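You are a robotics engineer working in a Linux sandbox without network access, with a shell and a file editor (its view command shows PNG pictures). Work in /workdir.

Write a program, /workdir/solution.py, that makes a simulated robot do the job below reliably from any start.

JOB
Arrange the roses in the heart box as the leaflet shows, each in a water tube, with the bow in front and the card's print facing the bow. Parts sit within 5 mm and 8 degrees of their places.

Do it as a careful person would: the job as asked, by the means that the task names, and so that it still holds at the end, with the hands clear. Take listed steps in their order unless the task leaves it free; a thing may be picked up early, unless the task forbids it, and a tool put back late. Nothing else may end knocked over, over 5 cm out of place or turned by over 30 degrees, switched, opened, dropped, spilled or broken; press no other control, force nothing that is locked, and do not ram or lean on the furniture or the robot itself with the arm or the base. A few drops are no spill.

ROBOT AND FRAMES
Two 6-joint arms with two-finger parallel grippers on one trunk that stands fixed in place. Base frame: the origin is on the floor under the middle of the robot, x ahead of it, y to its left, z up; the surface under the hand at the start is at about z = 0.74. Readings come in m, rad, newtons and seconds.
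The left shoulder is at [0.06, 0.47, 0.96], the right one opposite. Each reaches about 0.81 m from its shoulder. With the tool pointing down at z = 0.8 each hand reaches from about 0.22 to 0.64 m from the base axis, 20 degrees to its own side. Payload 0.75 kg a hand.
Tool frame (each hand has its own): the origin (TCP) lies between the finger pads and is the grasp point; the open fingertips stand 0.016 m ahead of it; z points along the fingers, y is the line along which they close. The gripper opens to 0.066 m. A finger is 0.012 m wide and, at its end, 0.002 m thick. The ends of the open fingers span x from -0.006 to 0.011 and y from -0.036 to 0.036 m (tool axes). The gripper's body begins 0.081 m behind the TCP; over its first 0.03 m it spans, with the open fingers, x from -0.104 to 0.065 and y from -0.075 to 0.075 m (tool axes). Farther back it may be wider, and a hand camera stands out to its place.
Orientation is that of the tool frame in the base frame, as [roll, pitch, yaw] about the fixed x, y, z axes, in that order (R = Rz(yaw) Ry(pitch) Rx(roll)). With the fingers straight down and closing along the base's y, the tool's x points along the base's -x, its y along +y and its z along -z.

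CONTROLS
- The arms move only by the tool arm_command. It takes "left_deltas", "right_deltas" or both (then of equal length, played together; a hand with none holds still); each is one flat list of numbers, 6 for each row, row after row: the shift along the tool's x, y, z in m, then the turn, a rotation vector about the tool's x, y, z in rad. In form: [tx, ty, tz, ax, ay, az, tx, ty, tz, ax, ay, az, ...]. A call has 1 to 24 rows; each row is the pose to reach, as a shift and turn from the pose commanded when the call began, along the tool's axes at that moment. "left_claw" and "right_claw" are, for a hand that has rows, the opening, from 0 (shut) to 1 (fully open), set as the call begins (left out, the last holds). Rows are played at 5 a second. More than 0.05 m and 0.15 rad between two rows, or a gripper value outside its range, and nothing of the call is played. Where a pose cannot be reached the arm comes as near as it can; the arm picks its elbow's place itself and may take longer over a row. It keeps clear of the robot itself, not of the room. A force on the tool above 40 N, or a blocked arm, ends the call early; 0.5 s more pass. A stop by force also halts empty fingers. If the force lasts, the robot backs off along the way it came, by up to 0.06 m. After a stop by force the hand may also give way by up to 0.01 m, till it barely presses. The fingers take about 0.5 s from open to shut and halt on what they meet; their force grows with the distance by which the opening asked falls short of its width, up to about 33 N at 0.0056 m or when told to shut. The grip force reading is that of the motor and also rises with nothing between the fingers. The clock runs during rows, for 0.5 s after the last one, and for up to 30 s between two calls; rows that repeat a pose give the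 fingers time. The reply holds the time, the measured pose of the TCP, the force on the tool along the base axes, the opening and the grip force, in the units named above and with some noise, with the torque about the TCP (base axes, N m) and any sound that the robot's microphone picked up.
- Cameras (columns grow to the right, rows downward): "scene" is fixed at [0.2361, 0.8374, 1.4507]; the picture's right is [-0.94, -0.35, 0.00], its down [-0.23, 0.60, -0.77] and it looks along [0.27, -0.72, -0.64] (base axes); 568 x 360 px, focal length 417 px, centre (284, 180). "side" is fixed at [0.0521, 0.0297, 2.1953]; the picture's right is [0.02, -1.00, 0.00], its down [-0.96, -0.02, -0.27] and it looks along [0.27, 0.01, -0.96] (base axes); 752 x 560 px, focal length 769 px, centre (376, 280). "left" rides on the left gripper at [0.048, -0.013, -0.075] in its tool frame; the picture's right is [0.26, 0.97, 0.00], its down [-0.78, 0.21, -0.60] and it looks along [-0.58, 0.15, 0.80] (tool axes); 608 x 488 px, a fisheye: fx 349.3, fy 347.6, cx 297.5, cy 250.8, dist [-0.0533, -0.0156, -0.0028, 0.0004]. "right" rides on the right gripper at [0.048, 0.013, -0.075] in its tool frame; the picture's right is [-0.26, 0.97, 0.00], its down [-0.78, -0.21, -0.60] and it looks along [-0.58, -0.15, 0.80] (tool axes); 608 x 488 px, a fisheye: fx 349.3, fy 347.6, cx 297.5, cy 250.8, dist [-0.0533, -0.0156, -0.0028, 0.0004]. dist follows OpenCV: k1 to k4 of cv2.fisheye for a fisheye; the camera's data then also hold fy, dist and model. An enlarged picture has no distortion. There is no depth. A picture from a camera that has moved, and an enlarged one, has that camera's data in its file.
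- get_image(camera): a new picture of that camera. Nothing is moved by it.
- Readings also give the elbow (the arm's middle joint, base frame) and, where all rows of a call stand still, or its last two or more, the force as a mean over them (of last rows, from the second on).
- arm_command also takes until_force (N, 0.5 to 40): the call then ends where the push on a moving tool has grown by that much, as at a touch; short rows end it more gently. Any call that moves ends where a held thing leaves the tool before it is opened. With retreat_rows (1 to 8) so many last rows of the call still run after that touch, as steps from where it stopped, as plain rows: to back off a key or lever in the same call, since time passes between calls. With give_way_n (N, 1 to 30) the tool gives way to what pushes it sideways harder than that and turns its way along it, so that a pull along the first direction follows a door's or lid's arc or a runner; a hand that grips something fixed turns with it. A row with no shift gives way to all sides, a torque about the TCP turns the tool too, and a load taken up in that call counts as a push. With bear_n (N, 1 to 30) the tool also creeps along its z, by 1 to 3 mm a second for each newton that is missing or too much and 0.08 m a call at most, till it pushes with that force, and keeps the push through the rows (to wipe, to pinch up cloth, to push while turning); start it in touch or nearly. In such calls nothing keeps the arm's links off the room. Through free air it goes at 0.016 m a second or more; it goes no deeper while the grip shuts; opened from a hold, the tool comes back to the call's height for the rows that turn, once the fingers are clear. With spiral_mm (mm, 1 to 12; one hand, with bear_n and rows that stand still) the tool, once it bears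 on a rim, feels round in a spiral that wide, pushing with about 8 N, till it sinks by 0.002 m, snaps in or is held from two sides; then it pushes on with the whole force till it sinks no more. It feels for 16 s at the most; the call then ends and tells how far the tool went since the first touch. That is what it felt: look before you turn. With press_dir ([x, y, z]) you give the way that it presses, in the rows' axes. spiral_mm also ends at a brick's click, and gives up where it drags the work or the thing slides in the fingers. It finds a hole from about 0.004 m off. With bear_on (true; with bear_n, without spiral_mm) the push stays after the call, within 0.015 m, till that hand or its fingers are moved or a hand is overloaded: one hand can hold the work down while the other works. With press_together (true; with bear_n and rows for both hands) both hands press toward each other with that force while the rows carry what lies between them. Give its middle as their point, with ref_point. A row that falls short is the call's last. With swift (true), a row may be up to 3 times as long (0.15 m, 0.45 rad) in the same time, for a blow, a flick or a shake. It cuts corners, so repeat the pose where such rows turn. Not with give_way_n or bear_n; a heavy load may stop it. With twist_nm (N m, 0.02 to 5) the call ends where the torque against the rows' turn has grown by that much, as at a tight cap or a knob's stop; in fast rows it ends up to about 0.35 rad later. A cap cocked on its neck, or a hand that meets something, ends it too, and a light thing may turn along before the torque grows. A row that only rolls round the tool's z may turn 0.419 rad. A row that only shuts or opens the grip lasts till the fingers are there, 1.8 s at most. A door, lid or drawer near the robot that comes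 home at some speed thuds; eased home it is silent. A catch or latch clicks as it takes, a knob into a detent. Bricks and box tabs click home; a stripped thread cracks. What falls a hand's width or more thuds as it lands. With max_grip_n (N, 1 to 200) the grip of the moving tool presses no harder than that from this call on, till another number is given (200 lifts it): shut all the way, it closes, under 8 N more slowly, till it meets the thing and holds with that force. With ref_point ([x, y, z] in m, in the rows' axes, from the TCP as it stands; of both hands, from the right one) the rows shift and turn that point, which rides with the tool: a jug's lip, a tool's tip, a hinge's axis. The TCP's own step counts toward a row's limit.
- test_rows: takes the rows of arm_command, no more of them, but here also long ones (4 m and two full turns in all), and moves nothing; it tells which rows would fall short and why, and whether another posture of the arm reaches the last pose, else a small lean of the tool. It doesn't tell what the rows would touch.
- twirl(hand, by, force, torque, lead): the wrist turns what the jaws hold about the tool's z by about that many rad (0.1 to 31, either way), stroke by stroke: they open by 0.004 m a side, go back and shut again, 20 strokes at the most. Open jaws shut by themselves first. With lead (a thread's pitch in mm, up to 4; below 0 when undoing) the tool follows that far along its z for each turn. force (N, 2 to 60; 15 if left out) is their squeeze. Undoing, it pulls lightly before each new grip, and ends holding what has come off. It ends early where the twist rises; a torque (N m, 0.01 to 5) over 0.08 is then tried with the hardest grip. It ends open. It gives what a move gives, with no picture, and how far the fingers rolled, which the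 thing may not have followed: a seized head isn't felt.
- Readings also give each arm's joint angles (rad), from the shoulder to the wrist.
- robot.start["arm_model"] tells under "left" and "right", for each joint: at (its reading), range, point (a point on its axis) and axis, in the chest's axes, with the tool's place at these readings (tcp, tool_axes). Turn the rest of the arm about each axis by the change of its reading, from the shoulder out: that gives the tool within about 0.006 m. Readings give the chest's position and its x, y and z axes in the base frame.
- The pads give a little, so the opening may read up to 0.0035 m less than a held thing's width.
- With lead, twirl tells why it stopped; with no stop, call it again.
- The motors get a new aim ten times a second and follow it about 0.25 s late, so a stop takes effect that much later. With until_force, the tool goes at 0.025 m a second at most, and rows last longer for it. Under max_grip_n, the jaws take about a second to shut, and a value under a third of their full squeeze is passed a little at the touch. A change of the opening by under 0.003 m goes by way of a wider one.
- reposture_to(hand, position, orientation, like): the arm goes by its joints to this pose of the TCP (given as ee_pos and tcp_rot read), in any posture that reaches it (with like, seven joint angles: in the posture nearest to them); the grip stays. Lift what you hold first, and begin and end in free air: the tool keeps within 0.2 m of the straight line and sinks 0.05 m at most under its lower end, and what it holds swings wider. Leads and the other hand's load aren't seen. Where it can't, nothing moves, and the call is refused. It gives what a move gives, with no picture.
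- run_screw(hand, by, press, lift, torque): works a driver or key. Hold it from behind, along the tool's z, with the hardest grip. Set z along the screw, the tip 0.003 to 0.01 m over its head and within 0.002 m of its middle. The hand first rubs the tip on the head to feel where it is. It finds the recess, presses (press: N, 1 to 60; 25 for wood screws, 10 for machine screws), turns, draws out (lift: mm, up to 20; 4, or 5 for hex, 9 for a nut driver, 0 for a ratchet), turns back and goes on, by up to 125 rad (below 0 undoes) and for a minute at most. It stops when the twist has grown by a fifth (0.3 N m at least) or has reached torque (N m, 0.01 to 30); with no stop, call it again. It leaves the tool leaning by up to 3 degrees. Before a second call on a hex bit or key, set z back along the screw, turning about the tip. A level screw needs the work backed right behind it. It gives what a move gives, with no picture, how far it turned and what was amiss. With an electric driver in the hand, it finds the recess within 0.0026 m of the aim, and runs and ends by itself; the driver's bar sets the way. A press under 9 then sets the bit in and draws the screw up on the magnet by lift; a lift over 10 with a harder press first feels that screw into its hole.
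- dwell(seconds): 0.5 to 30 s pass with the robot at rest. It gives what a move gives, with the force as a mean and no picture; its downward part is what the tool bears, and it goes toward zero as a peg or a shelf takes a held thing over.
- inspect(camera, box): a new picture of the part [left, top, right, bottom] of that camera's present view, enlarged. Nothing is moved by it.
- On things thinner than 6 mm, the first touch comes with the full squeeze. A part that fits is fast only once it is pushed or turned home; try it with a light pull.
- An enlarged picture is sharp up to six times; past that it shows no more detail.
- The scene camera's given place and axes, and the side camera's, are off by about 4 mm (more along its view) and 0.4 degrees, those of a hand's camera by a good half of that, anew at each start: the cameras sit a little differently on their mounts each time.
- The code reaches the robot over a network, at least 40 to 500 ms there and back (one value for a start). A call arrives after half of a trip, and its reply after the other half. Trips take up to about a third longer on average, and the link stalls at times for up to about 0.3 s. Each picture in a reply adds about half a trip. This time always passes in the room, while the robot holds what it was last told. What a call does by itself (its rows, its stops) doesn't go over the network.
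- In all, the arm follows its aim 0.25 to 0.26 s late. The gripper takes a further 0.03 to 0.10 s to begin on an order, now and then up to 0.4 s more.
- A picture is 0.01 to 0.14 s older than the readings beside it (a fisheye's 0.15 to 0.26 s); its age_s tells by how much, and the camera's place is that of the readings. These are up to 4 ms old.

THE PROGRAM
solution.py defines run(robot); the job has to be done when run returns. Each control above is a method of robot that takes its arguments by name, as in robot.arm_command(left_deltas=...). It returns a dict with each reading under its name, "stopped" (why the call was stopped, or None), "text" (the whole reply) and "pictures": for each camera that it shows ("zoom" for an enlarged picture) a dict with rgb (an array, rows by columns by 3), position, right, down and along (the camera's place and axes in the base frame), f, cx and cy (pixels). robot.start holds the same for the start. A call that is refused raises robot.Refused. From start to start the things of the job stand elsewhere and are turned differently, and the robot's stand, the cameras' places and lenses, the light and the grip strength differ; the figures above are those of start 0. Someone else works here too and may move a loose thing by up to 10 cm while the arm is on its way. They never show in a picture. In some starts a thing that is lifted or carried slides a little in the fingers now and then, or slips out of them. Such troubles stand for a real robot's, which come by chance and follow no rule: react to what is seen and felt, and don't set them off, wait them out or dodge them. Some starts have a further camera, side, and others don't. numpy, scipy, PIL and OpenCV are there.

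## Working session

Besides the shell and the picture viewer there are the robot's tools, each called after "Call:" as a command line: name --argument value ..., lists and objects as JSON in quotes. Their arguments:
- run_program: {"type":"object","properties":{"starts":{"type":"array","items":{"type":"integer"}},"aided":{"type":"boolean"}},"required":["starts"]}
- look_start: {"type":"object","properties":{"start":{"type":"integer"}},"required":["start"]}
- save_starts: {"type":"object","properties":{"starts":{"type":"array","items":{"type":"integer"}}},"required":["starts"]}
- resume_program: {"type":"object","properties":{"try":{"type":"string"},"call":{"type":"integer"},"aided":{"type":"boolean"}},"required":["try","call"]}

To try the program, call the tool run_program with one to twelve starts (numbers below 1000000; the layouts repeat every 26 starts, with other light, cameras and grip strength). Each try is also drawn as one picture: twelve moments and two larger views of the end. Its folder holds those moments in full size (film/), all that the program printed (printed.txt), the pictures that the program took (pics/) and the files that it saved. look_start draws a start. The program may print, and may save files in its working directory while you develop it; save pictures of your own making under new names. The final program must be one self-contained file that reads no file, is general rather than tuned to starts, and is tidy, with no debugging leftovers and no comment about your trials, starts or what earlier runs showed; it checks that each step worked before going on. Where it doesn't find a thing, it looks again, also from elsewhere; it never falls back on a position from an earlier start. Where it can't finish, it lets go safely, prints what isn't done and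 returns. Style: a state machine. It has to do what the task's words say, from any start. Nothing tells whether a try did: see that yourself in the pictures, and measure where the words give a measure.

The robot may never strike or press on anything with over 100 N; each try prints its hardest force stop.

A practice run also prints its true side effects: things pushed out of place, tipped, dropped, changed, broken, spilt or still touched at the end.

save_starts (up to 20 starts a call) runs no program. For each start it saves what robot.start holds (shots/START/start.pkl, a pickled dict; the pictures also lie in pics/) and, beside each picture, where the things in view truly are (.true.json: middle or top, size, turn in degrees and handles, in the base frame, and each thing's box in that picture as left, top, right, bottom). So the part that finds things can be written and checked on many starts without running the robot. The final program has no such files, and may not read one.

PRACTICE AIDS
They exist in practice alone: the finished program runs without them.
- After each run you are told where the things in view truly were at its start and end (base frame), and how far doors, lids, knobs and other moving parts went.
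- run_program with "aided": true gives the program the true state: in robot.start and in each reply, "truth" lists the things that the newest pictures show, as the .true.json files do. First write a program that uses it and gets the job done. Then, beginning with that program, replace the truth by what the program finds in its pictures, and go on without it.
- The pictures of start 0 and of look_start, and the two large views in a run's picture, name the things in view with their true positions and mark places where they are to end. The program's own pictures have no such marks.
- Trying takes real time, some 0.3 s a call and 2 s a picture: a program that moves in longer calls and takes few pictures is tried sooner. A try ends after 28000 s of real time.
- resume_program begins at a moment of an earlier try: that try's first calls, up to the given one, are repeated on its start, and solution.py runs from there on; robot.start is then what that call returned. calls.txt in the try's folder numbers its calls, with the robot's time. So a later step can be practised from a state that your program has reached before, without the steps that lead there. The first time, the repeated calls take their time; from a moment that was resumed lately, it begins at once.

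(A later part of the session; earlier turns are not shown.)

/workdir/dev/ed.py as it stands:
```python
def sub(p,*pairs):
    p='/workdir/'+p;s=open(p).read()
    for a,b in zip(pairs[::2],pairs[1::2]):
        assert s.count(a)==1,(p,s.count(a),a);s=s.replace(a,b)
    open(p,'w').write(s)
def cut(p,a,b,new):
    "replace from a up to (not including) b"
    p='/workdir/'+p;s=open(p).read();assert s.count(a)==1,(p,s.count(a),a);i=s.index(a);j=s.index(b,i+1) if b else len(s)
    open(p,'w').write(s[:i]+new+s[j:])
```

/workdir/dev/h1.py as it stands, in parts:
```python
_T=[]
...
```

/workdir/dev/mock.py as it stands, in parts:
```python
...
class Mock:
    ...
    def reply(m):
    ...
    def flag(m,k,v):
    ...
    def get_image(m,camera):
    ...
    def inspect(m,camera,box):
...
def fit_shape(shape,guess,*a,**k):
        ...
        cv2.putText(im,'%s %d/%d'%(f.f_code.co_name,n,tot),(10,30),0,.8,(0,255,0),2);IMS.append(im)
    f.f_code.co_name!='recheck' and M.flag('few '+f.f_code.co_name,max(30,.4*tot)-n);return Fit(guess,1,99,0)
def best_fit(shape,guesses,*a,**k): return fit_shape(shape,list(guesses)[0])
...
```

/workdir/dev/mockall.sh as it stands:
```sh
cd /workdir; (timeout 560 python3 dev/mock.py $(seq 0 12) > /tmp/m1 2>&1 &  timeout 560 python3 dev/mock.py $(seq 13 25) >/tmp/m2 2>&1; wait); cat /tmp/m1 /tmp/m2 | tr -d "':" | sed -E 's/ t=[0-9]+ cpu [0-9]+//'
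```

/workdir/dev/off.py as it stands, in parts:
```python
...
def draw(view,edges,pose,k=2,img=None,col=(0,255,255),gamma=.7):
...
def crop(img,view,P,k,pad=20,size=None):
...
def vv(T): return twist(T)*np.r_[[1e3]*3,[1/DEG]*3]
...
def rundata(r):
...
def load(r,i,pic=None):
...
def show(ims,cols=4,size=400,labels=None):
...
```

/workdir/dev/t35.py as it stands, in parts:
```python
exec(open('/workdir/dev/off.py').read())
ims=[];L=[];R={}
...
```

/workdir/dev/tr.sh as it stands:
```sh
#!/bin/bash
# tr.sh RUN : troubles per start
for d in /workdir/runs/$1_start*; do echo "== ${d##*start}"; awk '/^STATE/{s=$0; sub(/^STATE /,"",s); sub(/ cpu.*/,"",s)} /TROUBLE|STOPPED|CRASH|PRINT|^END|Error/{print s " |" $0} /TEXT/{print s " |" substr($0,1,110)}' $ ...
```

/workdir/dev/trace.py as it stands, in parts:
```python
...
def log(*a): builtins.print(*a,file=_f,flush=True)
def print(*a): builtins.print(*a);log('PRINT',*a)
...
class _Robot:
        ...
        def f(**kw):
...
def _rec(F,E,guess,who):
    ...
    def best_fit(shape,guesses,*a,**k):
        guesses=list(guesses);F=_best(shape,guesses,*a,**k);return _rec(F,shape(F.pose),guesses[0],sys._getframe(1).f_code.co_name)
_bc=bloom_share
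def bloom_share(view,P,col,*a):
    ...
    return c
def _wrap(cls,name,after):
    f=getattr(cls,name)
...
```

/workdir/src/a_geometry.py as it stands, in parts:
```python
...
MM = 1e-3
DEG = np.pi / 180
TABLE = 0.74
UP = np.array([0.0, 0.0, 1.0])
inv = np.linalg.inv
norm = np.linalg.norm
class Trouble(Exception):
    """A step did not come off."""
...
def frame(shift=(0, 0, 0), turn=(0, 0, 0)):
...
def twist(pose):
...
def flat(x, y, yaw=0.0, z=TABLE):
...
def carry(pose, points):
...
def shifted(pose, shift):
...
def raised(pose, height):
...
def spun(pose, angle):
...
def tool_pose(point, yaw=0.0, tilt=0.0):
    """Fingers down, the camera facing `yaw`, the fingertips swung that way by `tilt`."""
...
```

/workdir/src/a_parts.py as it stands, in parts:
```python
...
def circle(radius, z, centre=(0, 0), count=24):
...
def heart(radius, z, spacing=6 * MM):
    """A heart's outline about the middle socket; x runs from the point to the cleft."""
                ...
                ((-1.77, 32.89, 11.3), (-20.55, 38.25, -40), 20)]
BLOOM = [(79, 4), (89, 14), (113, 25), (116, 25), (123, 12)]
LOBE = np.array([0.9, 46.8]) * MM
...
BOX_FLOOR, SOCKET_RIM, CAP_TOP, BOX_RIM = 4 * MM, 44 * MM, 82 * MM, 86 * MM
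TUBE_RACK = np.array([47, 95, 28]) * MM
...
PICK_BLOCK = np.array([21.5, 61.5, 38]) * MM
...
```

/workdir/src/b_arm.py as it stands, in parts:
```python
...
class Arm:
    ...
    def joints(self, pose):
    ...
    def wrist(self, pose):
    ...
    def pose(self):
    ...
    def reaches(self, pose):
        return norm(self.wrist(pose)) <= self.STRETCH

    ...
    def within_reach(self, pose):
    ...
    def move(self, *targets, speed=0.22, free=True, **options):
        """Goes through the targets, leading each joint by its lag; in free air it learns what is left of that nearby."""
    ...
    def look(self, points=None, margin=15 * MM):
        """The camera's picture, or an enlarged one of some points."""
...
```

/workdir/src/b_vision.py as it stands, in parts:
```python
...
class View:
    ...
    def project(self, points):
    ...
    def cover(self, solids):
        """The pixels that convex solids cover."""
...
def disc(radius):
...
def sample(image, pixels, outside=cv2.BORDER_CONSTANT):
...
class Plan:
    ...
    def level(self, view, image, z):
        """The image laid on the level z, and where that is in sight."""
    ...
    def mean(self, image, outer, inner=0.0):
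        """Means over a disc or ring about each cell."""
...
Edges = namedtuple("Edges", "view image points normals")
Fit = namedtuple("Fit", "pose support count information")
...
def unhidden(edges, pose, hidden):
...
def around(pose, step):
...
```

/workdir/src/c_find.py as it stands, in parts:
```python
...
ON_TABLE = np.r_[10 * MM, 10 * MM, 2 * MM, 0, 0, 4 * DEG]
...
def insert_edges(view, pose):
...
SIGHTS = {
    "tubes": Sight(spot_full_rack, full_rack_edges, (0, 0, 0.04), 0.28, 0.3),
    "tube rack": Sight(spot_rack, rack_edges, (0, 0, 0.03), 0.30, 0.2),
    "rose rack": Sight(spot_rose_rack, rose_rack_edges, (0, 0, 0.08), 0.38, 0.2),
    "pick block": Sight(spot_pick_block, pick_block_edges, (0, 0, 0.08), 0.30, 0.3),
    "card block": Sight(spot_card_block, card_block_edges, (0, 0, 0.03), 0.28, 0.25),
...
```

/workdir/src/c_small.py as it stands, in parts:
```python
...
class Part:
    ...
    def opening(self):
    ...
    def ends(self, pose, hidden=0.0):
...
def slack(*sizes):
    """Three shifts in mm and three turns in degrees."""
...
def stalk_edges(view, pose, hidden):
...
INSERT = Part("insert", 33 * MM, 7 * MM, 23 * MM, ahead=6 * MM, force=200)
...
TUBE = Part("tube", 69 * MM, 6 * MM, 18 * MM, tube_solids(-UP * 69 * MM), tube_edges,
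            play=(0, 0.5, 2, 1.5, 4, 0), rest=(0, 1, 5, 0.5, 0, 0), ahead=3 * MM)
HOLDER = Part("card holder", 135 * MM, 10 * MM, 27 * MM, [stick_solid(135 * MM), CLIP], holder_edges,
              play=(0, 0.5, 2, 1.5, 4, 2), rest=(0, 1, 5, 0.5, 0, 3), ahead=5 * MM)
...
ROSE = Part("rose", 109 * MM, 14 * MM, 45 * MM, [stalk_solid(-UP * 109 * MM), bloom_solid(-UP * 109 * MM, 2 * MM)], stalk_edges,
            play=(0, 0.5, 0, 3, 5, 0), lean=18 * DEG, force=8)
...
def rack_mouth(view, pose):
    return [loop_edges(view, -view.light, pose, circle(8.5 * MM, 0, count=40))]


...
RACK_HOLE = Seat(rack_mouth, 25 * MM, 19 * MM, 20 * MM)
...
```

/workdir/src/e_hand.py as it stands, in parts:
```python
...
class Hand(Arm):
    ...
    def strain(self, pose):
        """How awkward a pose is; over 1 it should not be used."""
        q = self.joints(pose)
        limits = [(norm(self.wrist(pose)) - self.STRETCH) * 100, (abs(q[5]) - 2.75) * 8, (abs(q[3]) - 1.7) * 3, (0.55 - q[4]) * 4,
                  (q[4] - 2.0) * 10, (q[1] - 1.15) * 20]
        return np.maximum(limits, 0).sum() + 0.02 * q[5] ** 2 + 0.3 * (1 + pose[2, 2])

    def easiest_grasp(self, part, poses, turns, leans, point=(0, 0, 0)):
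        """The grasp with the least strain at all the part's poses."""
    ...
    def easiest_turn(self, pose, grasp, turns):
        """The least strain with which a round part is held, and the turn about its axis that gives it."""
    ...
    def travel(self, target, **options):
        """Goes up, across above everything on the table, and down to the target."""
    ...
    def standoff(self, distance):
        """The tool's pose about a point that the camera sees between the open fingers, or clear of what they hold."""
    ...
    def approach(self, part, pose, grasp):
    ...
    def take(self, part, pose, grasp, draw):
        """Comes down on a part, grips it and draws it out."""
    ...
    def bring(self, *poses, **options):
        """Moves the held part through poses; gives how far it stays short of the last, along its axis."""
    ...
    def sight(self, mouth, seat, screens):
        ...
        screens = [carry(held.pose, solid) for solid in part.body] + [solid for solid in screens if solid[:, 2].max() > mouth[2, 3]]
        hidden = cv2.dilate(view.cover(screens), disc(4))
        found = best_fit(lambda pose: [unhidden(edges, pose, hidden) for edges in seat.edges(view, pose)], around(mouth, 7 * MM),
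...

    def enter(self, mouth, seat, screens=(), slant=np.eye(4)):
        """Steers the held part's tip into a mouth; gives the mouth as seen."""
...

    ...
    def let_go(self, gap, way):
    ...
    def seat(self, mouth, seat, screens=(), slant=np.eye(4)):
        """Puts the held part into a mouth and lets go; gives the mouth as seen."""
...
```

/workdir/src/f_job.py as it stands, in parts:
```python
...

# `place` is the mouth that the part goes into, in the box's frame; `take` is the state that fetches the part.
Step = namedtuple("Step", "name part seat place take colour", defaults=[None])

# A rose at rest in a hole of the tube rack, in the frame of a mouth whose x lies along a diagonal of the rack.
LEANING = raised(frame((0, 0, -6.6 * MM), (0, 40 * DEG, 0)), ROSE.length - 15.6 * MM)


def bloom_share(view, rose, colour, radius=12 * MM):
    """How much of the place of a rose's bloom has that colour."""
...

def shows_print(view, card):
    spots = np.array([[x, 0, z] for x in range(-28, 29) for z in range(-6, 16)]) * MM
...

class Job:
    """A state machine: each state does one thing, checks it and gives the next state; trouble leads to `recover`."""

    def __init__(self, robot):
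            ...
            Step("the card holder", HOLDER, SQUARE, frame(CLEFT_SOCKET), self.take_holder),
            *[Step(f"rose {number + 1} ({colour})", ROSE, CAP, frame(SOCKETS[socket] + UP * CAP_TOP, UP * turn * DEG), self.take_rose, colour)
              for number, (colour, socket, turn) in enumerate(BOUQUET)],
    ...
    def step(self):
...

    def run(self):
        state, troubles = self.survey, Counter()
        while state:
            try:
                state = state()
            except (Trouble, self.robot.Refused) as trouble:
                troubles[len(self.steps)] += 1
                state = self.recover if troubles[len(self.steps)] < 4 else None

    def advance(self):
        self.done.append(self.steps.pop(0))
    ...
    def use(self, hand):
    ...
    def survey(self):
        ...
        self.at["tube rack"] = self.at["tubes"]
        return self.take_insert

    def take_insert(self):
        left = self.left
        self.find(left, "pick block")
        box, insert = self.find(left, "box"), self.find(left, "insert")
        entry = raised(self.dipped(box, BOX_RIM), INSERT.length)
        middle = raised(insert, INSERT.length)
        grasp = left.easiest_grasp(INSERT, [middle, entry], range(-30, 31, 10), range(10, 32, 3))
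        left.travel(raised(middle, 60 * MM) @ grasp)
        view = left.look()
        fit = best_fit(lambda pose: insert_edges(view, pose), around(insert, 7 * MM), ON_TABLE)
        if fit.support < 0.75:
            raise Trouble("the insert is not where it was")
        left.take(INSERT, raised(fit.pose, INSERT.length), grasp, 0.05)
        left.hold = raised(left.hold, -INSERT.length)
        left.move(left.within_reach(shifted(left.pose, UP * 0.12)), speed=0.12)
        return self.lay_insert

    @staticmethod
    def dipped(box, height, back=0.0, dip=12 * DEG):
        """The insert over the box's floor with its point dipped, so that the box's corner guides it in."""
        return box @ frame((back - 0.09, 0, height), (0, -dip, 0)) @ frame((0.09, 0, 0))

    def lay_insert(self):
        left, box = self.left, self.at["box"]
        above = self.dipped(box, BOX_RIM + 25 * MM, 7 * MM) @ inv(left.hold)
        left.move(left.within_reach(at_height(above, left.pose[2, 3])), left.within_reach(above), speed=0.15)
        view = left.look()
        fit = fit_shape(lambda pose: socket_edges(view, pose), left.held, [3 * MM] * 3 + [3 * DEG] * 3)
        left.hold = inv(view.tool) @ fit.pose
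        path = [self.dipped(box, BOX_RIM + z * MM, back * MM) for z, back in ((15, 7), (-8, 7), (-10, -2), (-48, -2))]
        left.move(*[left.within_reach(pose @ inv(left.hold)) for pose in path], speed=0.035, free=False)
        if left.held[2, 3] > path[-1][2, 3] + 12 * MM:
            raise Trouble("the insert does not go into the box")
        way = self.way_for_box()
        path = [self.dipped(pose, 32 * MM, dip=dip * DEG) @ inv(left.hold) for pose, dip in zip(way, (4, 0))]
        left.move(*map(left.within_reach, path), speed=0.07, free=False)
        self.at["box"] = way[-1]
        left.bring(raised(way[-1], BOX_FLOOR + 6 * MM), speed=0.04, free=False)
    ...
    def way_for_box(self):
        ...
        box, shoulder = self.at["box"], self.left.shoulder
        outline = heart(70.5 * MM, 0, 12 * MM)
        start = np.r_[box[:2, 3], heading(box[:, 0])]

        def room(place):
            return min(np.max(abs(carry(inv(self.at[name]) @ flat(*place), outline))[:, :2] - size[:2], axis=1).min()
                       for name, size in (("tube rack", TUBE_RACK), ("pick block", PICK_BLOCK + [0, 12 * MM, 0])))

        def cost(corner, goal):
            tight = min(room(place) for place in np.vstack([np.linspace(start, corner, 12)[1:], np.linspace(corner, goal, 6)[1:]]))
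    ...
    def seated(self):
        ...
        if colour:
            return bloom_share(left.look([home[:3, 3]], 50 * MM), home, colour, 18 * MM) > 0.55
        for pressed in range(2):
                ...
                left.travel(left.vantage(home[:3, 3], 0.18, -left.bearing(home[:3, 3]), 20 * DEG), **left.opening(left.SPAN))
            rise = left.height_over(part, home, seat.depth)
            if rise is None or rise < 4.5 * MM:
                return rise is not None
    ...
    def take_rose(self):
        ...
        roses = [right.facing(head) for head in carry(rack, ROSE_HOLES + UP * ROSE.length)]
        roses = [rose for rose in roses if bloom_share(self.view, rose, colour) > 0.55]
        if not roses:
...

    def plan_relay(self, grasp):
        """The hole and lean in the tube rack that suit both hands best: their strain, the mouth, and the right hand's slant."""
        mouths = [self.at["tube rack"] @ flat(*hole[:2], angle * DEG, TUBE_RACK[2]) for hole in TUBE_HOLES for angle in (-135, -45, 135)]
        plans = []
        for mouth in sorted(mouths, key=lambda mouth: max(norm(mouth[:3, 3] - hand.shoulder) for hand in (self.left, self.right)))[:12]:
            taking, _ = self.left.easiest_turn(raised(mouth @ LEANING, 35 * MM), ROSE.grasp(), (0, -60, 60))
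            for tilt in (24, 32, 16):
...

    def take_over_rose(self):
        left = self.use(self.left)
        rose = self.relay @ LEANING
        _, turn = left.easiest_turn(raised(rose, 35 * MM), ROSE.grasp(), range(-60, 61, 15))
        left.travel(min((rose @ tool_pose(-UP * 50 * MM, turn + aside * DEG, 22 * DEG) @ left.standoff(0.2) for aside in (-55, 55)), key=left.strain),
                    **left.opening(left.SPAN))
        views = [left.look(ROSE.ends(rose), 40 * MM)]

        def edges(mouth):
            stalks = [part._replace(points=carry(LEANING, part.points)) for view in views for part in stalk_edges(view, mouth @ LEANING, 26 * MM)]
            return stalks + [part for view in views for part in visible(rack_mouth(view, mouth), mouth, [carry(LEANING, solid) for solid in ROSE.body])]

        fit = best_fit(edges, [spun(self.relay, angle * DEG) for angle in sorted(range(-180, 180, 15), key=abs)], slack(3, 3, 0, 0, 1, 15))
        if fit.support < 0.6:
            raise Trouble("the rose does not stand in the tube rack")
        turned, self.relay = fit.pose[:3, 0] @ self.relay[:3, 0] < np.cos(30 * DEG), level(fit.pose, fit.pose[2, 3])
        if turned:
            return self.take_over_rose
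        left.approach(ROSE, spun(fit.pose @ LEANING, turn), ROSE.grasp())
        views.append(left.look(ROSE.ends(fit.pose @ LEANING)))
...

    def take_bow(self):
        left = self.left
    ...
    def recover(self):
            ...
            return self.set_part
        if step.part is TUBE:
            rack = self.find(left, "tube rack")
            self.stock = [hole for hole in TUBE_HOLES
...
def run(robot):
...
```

View /workdir/out/a.png

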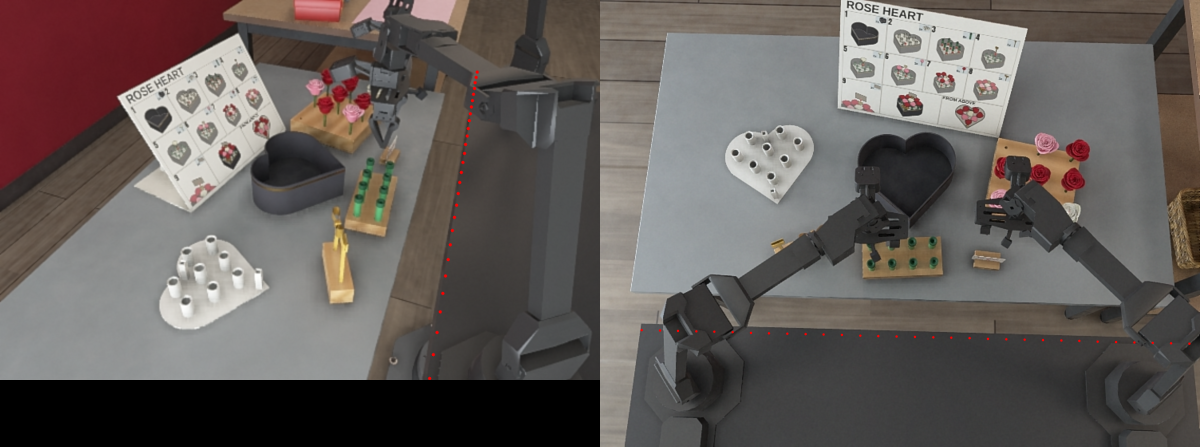

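```bash
cd /workdir
python3 - <<'E'
exec(open('/workdir/dev/off.py').read())
o=[];h=[];ims=[];L=[]
for d in sorted(glob.glob('runs/016_*/fits.pkl')):
    r=d.split('/')[1].replace('start','');FS,_=rundata(r)
    for i,F in enumerate(FS):
        if F['who'].startswith('bloom') and F['state']=='take_rose':
            v,F=load(r,i);f=best_fit(lambda p:ROSE.edges(v,p,.04),around(F['pose'],.005),slack(3,3,0,0,0,0));o.append('%.2f/%d %s'%(f.support,f.count,vv(inv(F['pose'])@f.pose)[:2].round(1)))
            ims.append(crop(draw(v,ROSE.edges(v,f.pose,.04),f.pose,1,col=(255,0,255)),v,ROSE.ends(F['pose'],.04)[1:],1,70));L.append('%d %.2f'%(i,f.support))
        if F['who']=='height_over' and F['arm'][4]>.036:
            v,F=load(r,i);home=F['guess'];f=best_fit(lambda p:HOLDER.edges(v,p,.047-(p-home)[2,3]),[raised(home,z*MM) for z in range(0,42,7)],slack(1,1,5,.5,.5,3));h.append('%.2f %s'%(f.support,vv(inv(home)@f.pose).round(1)))
print(*o,sep=' | ');print(*h,sep='\n');show(ims,10,140,L)
E
```

```text
1.00/35 [ 3.2 -0.5] | 0.02/32 [3.  7.8] | 1.00/31 [ 1.2 -0.1] | 1.00/37 [3.1 0.9] | 0.58/34 [ 1.8 -0.8] | 0.99/34 [2.3 0.8] | 0.97/37 [2.6 0.5] | 1.00/36 [3.1 1.6] | 0.22/36 [2.4 0.5] | 1.00/36 [ 2.1 -0.6] | 0.97/38 [2.7 1. ] | 1.00/17 [ 2.2 -2.1] | 0.04/19 [2.8 6.1] | 0.90/68 [ 2.9 -5.1] | 1.00/28 [1.5 1.2] | 0.14/26 [0.5 2.7] | 0.13/22 [-0.7  2.7] | 0.09/27 [-0.1 -1.7]
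0.78 [-0.   0.   4.9 -0.1  0.2 -3.6]
0.74 [ 1.1  2.6  1.8 -0.5  0.2  0.5]
0.71 [-1.5  0.8  4.7  0.1  0.2 -0.3]
0.66 [-1.9 -0.5  3.8 -0.3  0.4  0.4]
0.19 [-0.2  2.   5.1 -0.2 -0.1  0.1]
0.67 [-0.3  2.   6.6 -0.8 -0.2 -0. ]
0.76 [ 1.9  0.2  2.4  0.4 -0.  -0.1]
0.78 [-2.  -1.6  3.7  1.2  0.1  0.2]
```

View /workdir/out/a.png

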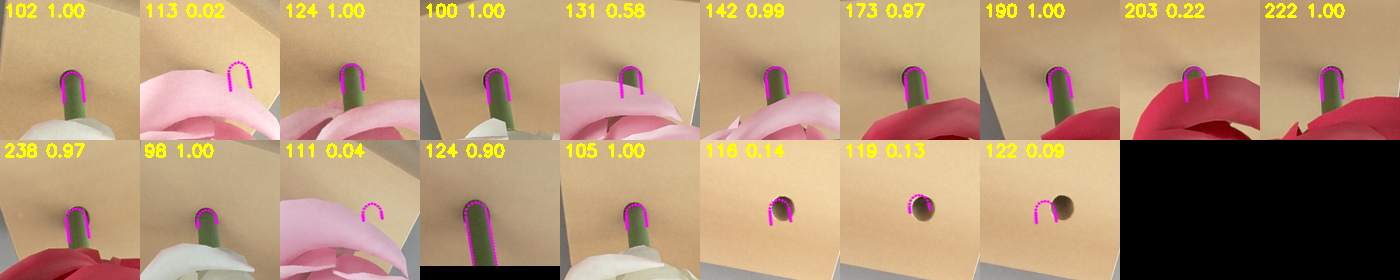

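```bash
cd /workdir; python3 - <<'E'
exec(open('dev/ed.py').read())
sub('src/b_arm.py','return norm(self.wrist(pose)) <= self.STRETCH','return norm(self.wrist(pose)) <= self.STRETCH and self.joints(pose)[1] < 1.19')
sub('src/a_parts.py','BLOOM = [','''GRIPPER = np.array([[x, side * y, z] for x, y in ((-104, 23), (-40, 75), (40, 75), (70, 35)) for side in (1, -1) for z in (-75, -115)]) * MM
DECK_FRONT, DECK_TOP = 0.183, 0.833  # of the deck on which the arms stand
BLOOM = [''')
sub('src/e_hand.py','''        limits = [''','''        x, _, z = carry(pose, GRIPPER).T
        room = np.minimum(np.maximum(x - DECK_FRONT, z - DECK_TOP), z - TABLE).min()
        limits = [''','(q[1] - 1.15) * 20]','(q[1] - 1.15) * 20, (15 * MM - room) * 100]')
cut('src/e_hand.py','        hidden = cv2.dilate(view.cover(screens)','    def enter','''        return find_mouth(view, mouth, seat, screens)

''')
open('src/c_small.py','a').write('''

def find_mouth(view, mouth, seat, screens):
    """Fits a mouth of which some solids hide a part; None if it is not there."""
    hidden = cv2.dilate(view.cover(screens), disc(4))
    fit = best_fit(lambda pose: [unhidden(edges, pose, hidden) for edges in seat.edges(view, pose)], around(mouth, 7 * MM), slack(4, 4, 0, 0, 0, 0))
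    return fit.pose if fit.support > 0.55 and fit.count >= 20 else None


def leaning(mouth, lean=39 * DEG):
    """A rose at rest in a hole of the tube rack; the mouth's x lies along the diagonal in which it settles."""
    return raised(mouth @ frame((6.3 * MM, 0, 0), (0, lean, 0)), ROSE.length - 15.5 * MM / np.sin(lean))


def find_lean(view, mouth):
    """How far the rose in a hole of the tube rack leans, seen from aside; None if it is not there."""
    above = ROSE.length - 25 * MM
    fit = best_fit(lambda pivot: [edges._replace(points=edges.points + UP * above) for edges in stalk_edges(view, raised(pivot, above), 27 * MM)],
                   [mouth @ frame((6.3 * MM, 0, 0), (0, lean * DEG, 0)) for lean in (39, 47, 31, 55)], slack(0.5, 0.5, 0, 0, 6, 0))
    return np.arccos(fit.pose[2, 2]) if fit.support > 0.55 else None


def tints(view, points):
    """For each colour of a rose, the share of the points that are seen to have it."""
    pixels = view.project(points)
    pixels = pixels[sample(view.clear, pixels) > 0.9]
    if len(pixels) < 0.6 * len(points):
        return Counter()
    red, green, blue = sample(view.rgb, pixels).T + 5
    rosy = sample(view.rosy, pixels)
    return Counter(red=np.mean((rosy > 0.5) & (green < 0.42 * red)), pink=np.mean((rosy > 0.2) & (green >= 0.42 * red)),
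                   white=np.mean((rosy < 0.2) & (blue > 0.72 * red) & (red > 0.85 * green)), stalk=np.mean(sample(view.leafy, pixels) > 0.08))


def patch(radius, z):
    return np.vstack([circle(radius * size, z) for size in (0.4, 0.75, 1)])


def shows_rose(view, rose, colour, hidden):
    """Whether a close picture shows a bloom of that colour, and no bare hole under it."""
    foot = tints(view, carry(rose, patch(7 * MM, hidden - ROSE.length)))
    return tints(view, carry(rose, patch(18 * MM, 7 * MM)))[colour] > 0.55 and sum(foot.values()) > 0.12


def shows_print(view, card):
    spots = np.array([[x, 0, z] for x in range(-28, 29) for z in range(-6, 16)]) * MM
    return np.mean(sample(view.rosy, view.project(carry(card, spots))) > 0.3) > 0.05
''')
cut('src/f_job.py','\n# A rose at rest','\n\nclass Job','')
cut('src/f_job.py','    def take_insert(','    @staticmethod\n    def dipped','''    def take_insert(self):
        left = self.use(self.left)
        self.find(left, "pick block")
        box, insert = self.find(left, "box"), self.find(left, "insert")
        entry, middle = (raised(pose, INSERT.length) for pose in (self.dipped(box, BOX_RIM), insert))
        grasp = left.easiest_grasp(INSERT, [middle, entry], range(-30, 31, 10), range(10, 32, 3))
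        if left.strain(middle @ grasp) < 0.8:
            self.lift_insert(grasp)
            return self.lay_insert
        places = [flat(box[0, 3] - x, box[1, 3] + y, yaw * DEG, middle[2, 3])
                  for x in np.arange(0.02, 0.15, 0.03) for y in np.arange(0.26, 0.47, 0.03) for yaw in (0, -50, 50)]
        place = min(places, key=lambda place: left.strain(place @ grasp) + 100 * max(20 * MM - self.room(place, "box", "pick block"), 0)
                    + 0.1 * norm(twist(inv(place) @ middle)) + abs(norm((place[:3, 3] - left.shoulder)[:2]) - 0.45))
        self.lift_insert(left.easiest_grasp(INSERT, [middle, place], range(0, 360, 45), range(0, 41, 5)))
        left.travel(raised(place, 10 * MM - INSERT.length) @ inv(left.hold), speed=0.1)
        left.bring(level(place), speed=0.03, free=False)
        left.let_go(INSERT.opening, UP * 60 * MM)
        self.at["insert"] = level(place)
        raise Trouble("the insert had to be laid nearer")

    def lift_insert(self, grasp):
        left, insert = self.left, self.at["insert"]
        left.travel(raised(insert, INSERT.length + 60 * MM) @ grasp)
        view = left.look()
        fit = best_fit(lambda pose: insert_edges(view, pose), around(insert, 7 * MM), ON_TABLE)
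        if fit.support < 0.75:
            raise Trouble("the insert is not where it was")
        left.take(INSERT, raised(fit.pose, INSERT.length), grasp, 0.05)
        left.hold = raised(left.hold, -INSERT.length)
        left.move(left.within_reach(shifted(left.pose, UP * 0.12)), speed=0.12)

    def room(self, place, *names):
        """How far a heart of the box's size at some place stays from the named things."""
        outline = carry(place, BOX_OUTLINE)
        return min(np.max(abs(carry(inv(self.at[name]), outline) - SIGHTS[name].middle)[:, :2] - FOOTPRINTS[name], axis=1).min() for name in names)

''')
cut('src/f_job.py','        outline = heart(70.5','        start = np.r_[box','')
cut('src/f_job.py','        def room(place):','        def cost(corner','''        def room(place):
            return self.room(flat(*place), "tube rack", "pick block")

''')
sub('src/f_job.py','\n# `place` is the mouth','''BOX_OUTLINE = heart(70.5 * MM, 0, 12 * MM)
FOOTPRINTS = {"box": (0.115, 0.118), "tube rack": TUBE_RACK[:2], "pick block": PICK_BLOCK[:2] + (0, 12 * MM)}

# `place` is the mouth''',
'return bloom_share(left.look([home[:3, 3]], 50 * MM), home, colour, 18 * MM) > 0.55','return shows_rose(left.look(ROSE.ends(home, seat.depth), 40 * MM), home, colour, seat.depth)','rise < 4.5 * MM','rise < 8 * MM')
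cut('src/f_job.py','        roses = [rose for rose in roses if bloom','    def plan_relay','''        roses = [rose for rose in roses if tints(self.view, carry(rose, patch(12 * MM, 7 * MM)))[colour] > 0.55]
        for rose in sorted(roses, key=lambda rose: norm(rose[:3, 3] - right.shoulder)):
            grasp = min((ROSE.grasp(lean=lean * DEG) for lean in range(18, 50, 4)),
                        key=lambda grasp: right.strain(raised(rose, 15 * MM) @ grasp) + self.plan_relay(grasp)[0])
            right.approach(ROSE, rose, grasp)
            if shows_rose(right.look(ROSE.ends(rose, 40 * MM), 40 * MM), rose, colour, 40 * MM):
                right.take(ROSE, rose, grasp, 46 * MM)
                return self.pass_rose
        raise Trouble(f"no {colour} rose is to be seen")

''')
sub('src/f_job.py','''        plans = []
''','''        mouths, plans = [mouth for mouth in mouths if leaning(mouth)[0, 3] > DECK_FRONT + 45 * MM], []
''','raised(mouth @ LEANING, 35 * MM)','raised(leaning(mouth), 35 * MM)')
cut('src/f_job.py','    def take_over_rose','    def take_bow','''    def take_over_rose(self):
        left, mouth = self.use(self.left), self.relay
        rose = leaning(mouth)
        solids = [carry(rose, solid) for solid in ROSE.body]
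        sides = [rose @ tool_pose(-UP * 50 * MM, turn * DEG, tilt * DEG) @ left.standoff(0.2) for turn in (-90, -55, 55, 90) for tilt in (15, 25)]
        left.travel(min(sides, key=left.strain), **left.opening(left.SPAN))
        view = left.look(ROSE.ends(rose), 40 * MM)
        mouth = find_mouth(view, mouth, RACK_HOLE, solids)
        lean = None if mouth is None else find_lean(view, mouth)
        if lean is None:
            raise Trouble("the rose does not stand where it was put")
        _, turn = left.easiest_turn(raised(leaning(mouth, lean), 35 * MM), ROSE.grasp(), range(-60, 61, 15))
        left.approach(ROSE, spun(leaning(mouth, lean), turn), ROSE.grasp())
        closer = find_mouth(left.look([mouth[:3, 3]], 30 * MM), mouth, RACK_HOLE, solids)
        left.take(ROSE, spun(leaning(mouth if closer is None else closer, lean), turn), ROSE.grasp(), 32 * MM)
        self.relay = None
        return self.set_part

''')
sub('src/f_job.py','''        if step.part is TUBE:
''','''        if self.relay is not None:
            before = self.at["tube rack"]
            self.relay = self.find(left, "tube rack") @ inv(before) @ self.relay
            return self.take_over_rose
        if step.part is TUBE:
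''')
cut('dev/trace.py','_bc=bloom_share','def _wrap','''_bc=shows_rose
def shows_rose(view,P,col,hid):
    c=_bc(view,P,col,hid)
    _rec(Fit(P,tints(view,carry(P,patch(.018,.007)))[col],100*sum(tints(view,carry(P,patch(.007,hid-ROSE.length))).values()),0),[Edges(view,0,circle(.025,.005),0)],P,'bloom %s'%col)
    return c
''')
open('dev/h1.py','w').write('''_T=[]
def _tlog(reply):
    for t in reply.get('truth') or []:
        if not any(o['name']==t['name'] and norm(np.subtract(o['centre'],t['centre']))<.003 for o in _T):
            _T.append(t);log('  TRUTH',t['name'],t['centre'],t['yaw'],t['tilt'],t['foot_top_z'])
def HOOK(job,name,r):
    if name in('survey','take_insert','check_insert','check_part','pass_rose','recover','review'):
        if not _T: _T.extend(job.robot.start.get('truth') or [])
        if not _T: return r
        if name=='check_part' and job.done[-1].part not in(TUBE,ROSE): _tlog(job.robot.inspect(camera='left',box=[270,70,350,150]))
        else: _tlog(job.robot.get_image(camera='side' if 'side' in job.robot.start['pictures'] else 'scene'))
    return r
''')
cut('dev/mock.py','def bloom_share','def shows_print','''def tints(view,pts):
    d=norm(np.array(W['roses']+[(9,9)])-pts.mean(0)[:2],axis=1);return collections.defaultdict(lambda:d.min()<.03)
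def shows_rose(view,rose,colour,hid):
    d=norm(np.array(W['roses']+[(9,9)])-rose[:2,3],axis=1);M.flag('footout',.7-np.mean(sample(view.clear,view.project(carry(rose,patch(.007,hid-ROSE.length))))))
    if d.min()<.03: W['roses'].pop(d.argmin())
    return True
''')
sub('dev/mock.py','max(30,.4*tot)-n','max(22,.2*tot)-n')
E
bash dev/mockall.sh
```

```text
0 {take_over_rose {few find_mouth 5.0}, take_card {lean 40.11}}
1 {take_over_rose {few find_mouth 5.0}, take_card {lean 40.11}}
2 {take_over_rose {few find_mouth 6.0}, take_card {lean 14.898}}
3 {take_over_rose {few find_mouth 5.0}, take_card {lean 14.898}}
4 {take_over_rose {few find_mouth 5.0}, take_rose {lean 25.785}, take_card {lean 14.898}}
5 {take_over_rose {few find_mouth 5.0}, take_rose {lean 25.785}, take_card {lean 29.796}}
6 {take_over_rose {few find_mouth 6.0}, take_card {lean 14.898}}
7 {lay_insert {lq4lo 0.033}, take_over_rose {few find_mouth 5.0}, take_card {lean 29.796}}
8 {take_over_rose {few find_mouth 6.0}, take_rose {lean 45.84, footout 0.7}, take_card {lean 14.898}}
9 {take_over_rose {few find_mouth 6.0}, take_card {lean 40.11}}
10 {take_over_rose {few find_mouth 6.0}, take_card {lean 40.11}}
11 {lay_insert {lq4lo 0.001}, take_over_rose {few find_mouth 5.0}, take_rose {lean 25.785}, lend_stand {lent 1.0}, take_card {lean 14.898}}
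12 {take_over_rose {few find_mouth 5.0}, take_rose {lean 37.818}, take_card {lean 34.953}}
13 {take_over_rose {few find_mouth 5.0}, take_card {lean 40.11}}
14 {take_over_rose {few find_mouth 5.0}, take_card {lean 34.953}}
15 {take_over_rose {few find_mouth 5.0}, take_card {lean 34.953}}
16 {take_over_rose {few find_mouth 5.0}, lend_stand {lent 1.0}, take_card {lean 14.898}}
17 {take_over_rose {few find_mouth 5.0}, take_rose {lean 33.807}, take_card {lean 34.953}}
18 {take_over_rose {few find_mouth 5.0}, take_card {lean 14.898}}
19 {take_over_rose {few find_mouth 5.0}, lend_stand {lent 1.0}, take_card {lean 14.898}}
20 {take_over_rose {few find_mouth 5.0}, take_card {lean 40.11}}
21 {take_over_rose {few find_mouth 5.0}, take_card {lean 20.055}}
22 {take_over_rose {few find_mouth 5.0}, take_card {lean 14.898}}
23 {take_over_rose {few find_mouth 5.0}, take_card {lean 34.953}}
24 {take_over_rose {few find_mouth 5.0}, take_card {lean 25.212}}
25 {take_over_rose {few find_mouth 6.0}, take_card {lean 14.898}}
```

```bash
cd /workdir; python3 - <<'E'
exec(open('dev/ed.py').read())
sub('src/c_small.py','circle(8.5 * MM, 0, count=40)','circle(8.5 * MM, 0, count=60)','and sum(foot.values()) > 0.12','and (not foot or sum(foot.values()) > 0.12)')
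sub('src/f_job.py','raise Trouble("the insert had to be laid nearer")','return self.take_insert')
cut('src/f_job.py','    def run(self):','    def advance','''    def run(self):
        state, visits = self.survey, Counter()
        while state:
            visits[state, len(self.steps)] += 1
            try:
                state = state() if visits[state, len(self.steps)] <= 4 else None
            except (Trouble, self.robot.Refused):
                state = self.recover

''')
E
python3 dev/mock.py 8 16; dev/mk.sh dev/trace.py dev/h1.py
```

```text
8 t=803 cpu 14 {'take_rose': {'lean': 45.84, 'footout': 0.7}, 'take_card': {'lean': 14.898}}
16 t=881 cpu 16 {'lend_stand': {'lent': 1.0}, 'take_card': {'lean': 14.898}}
```

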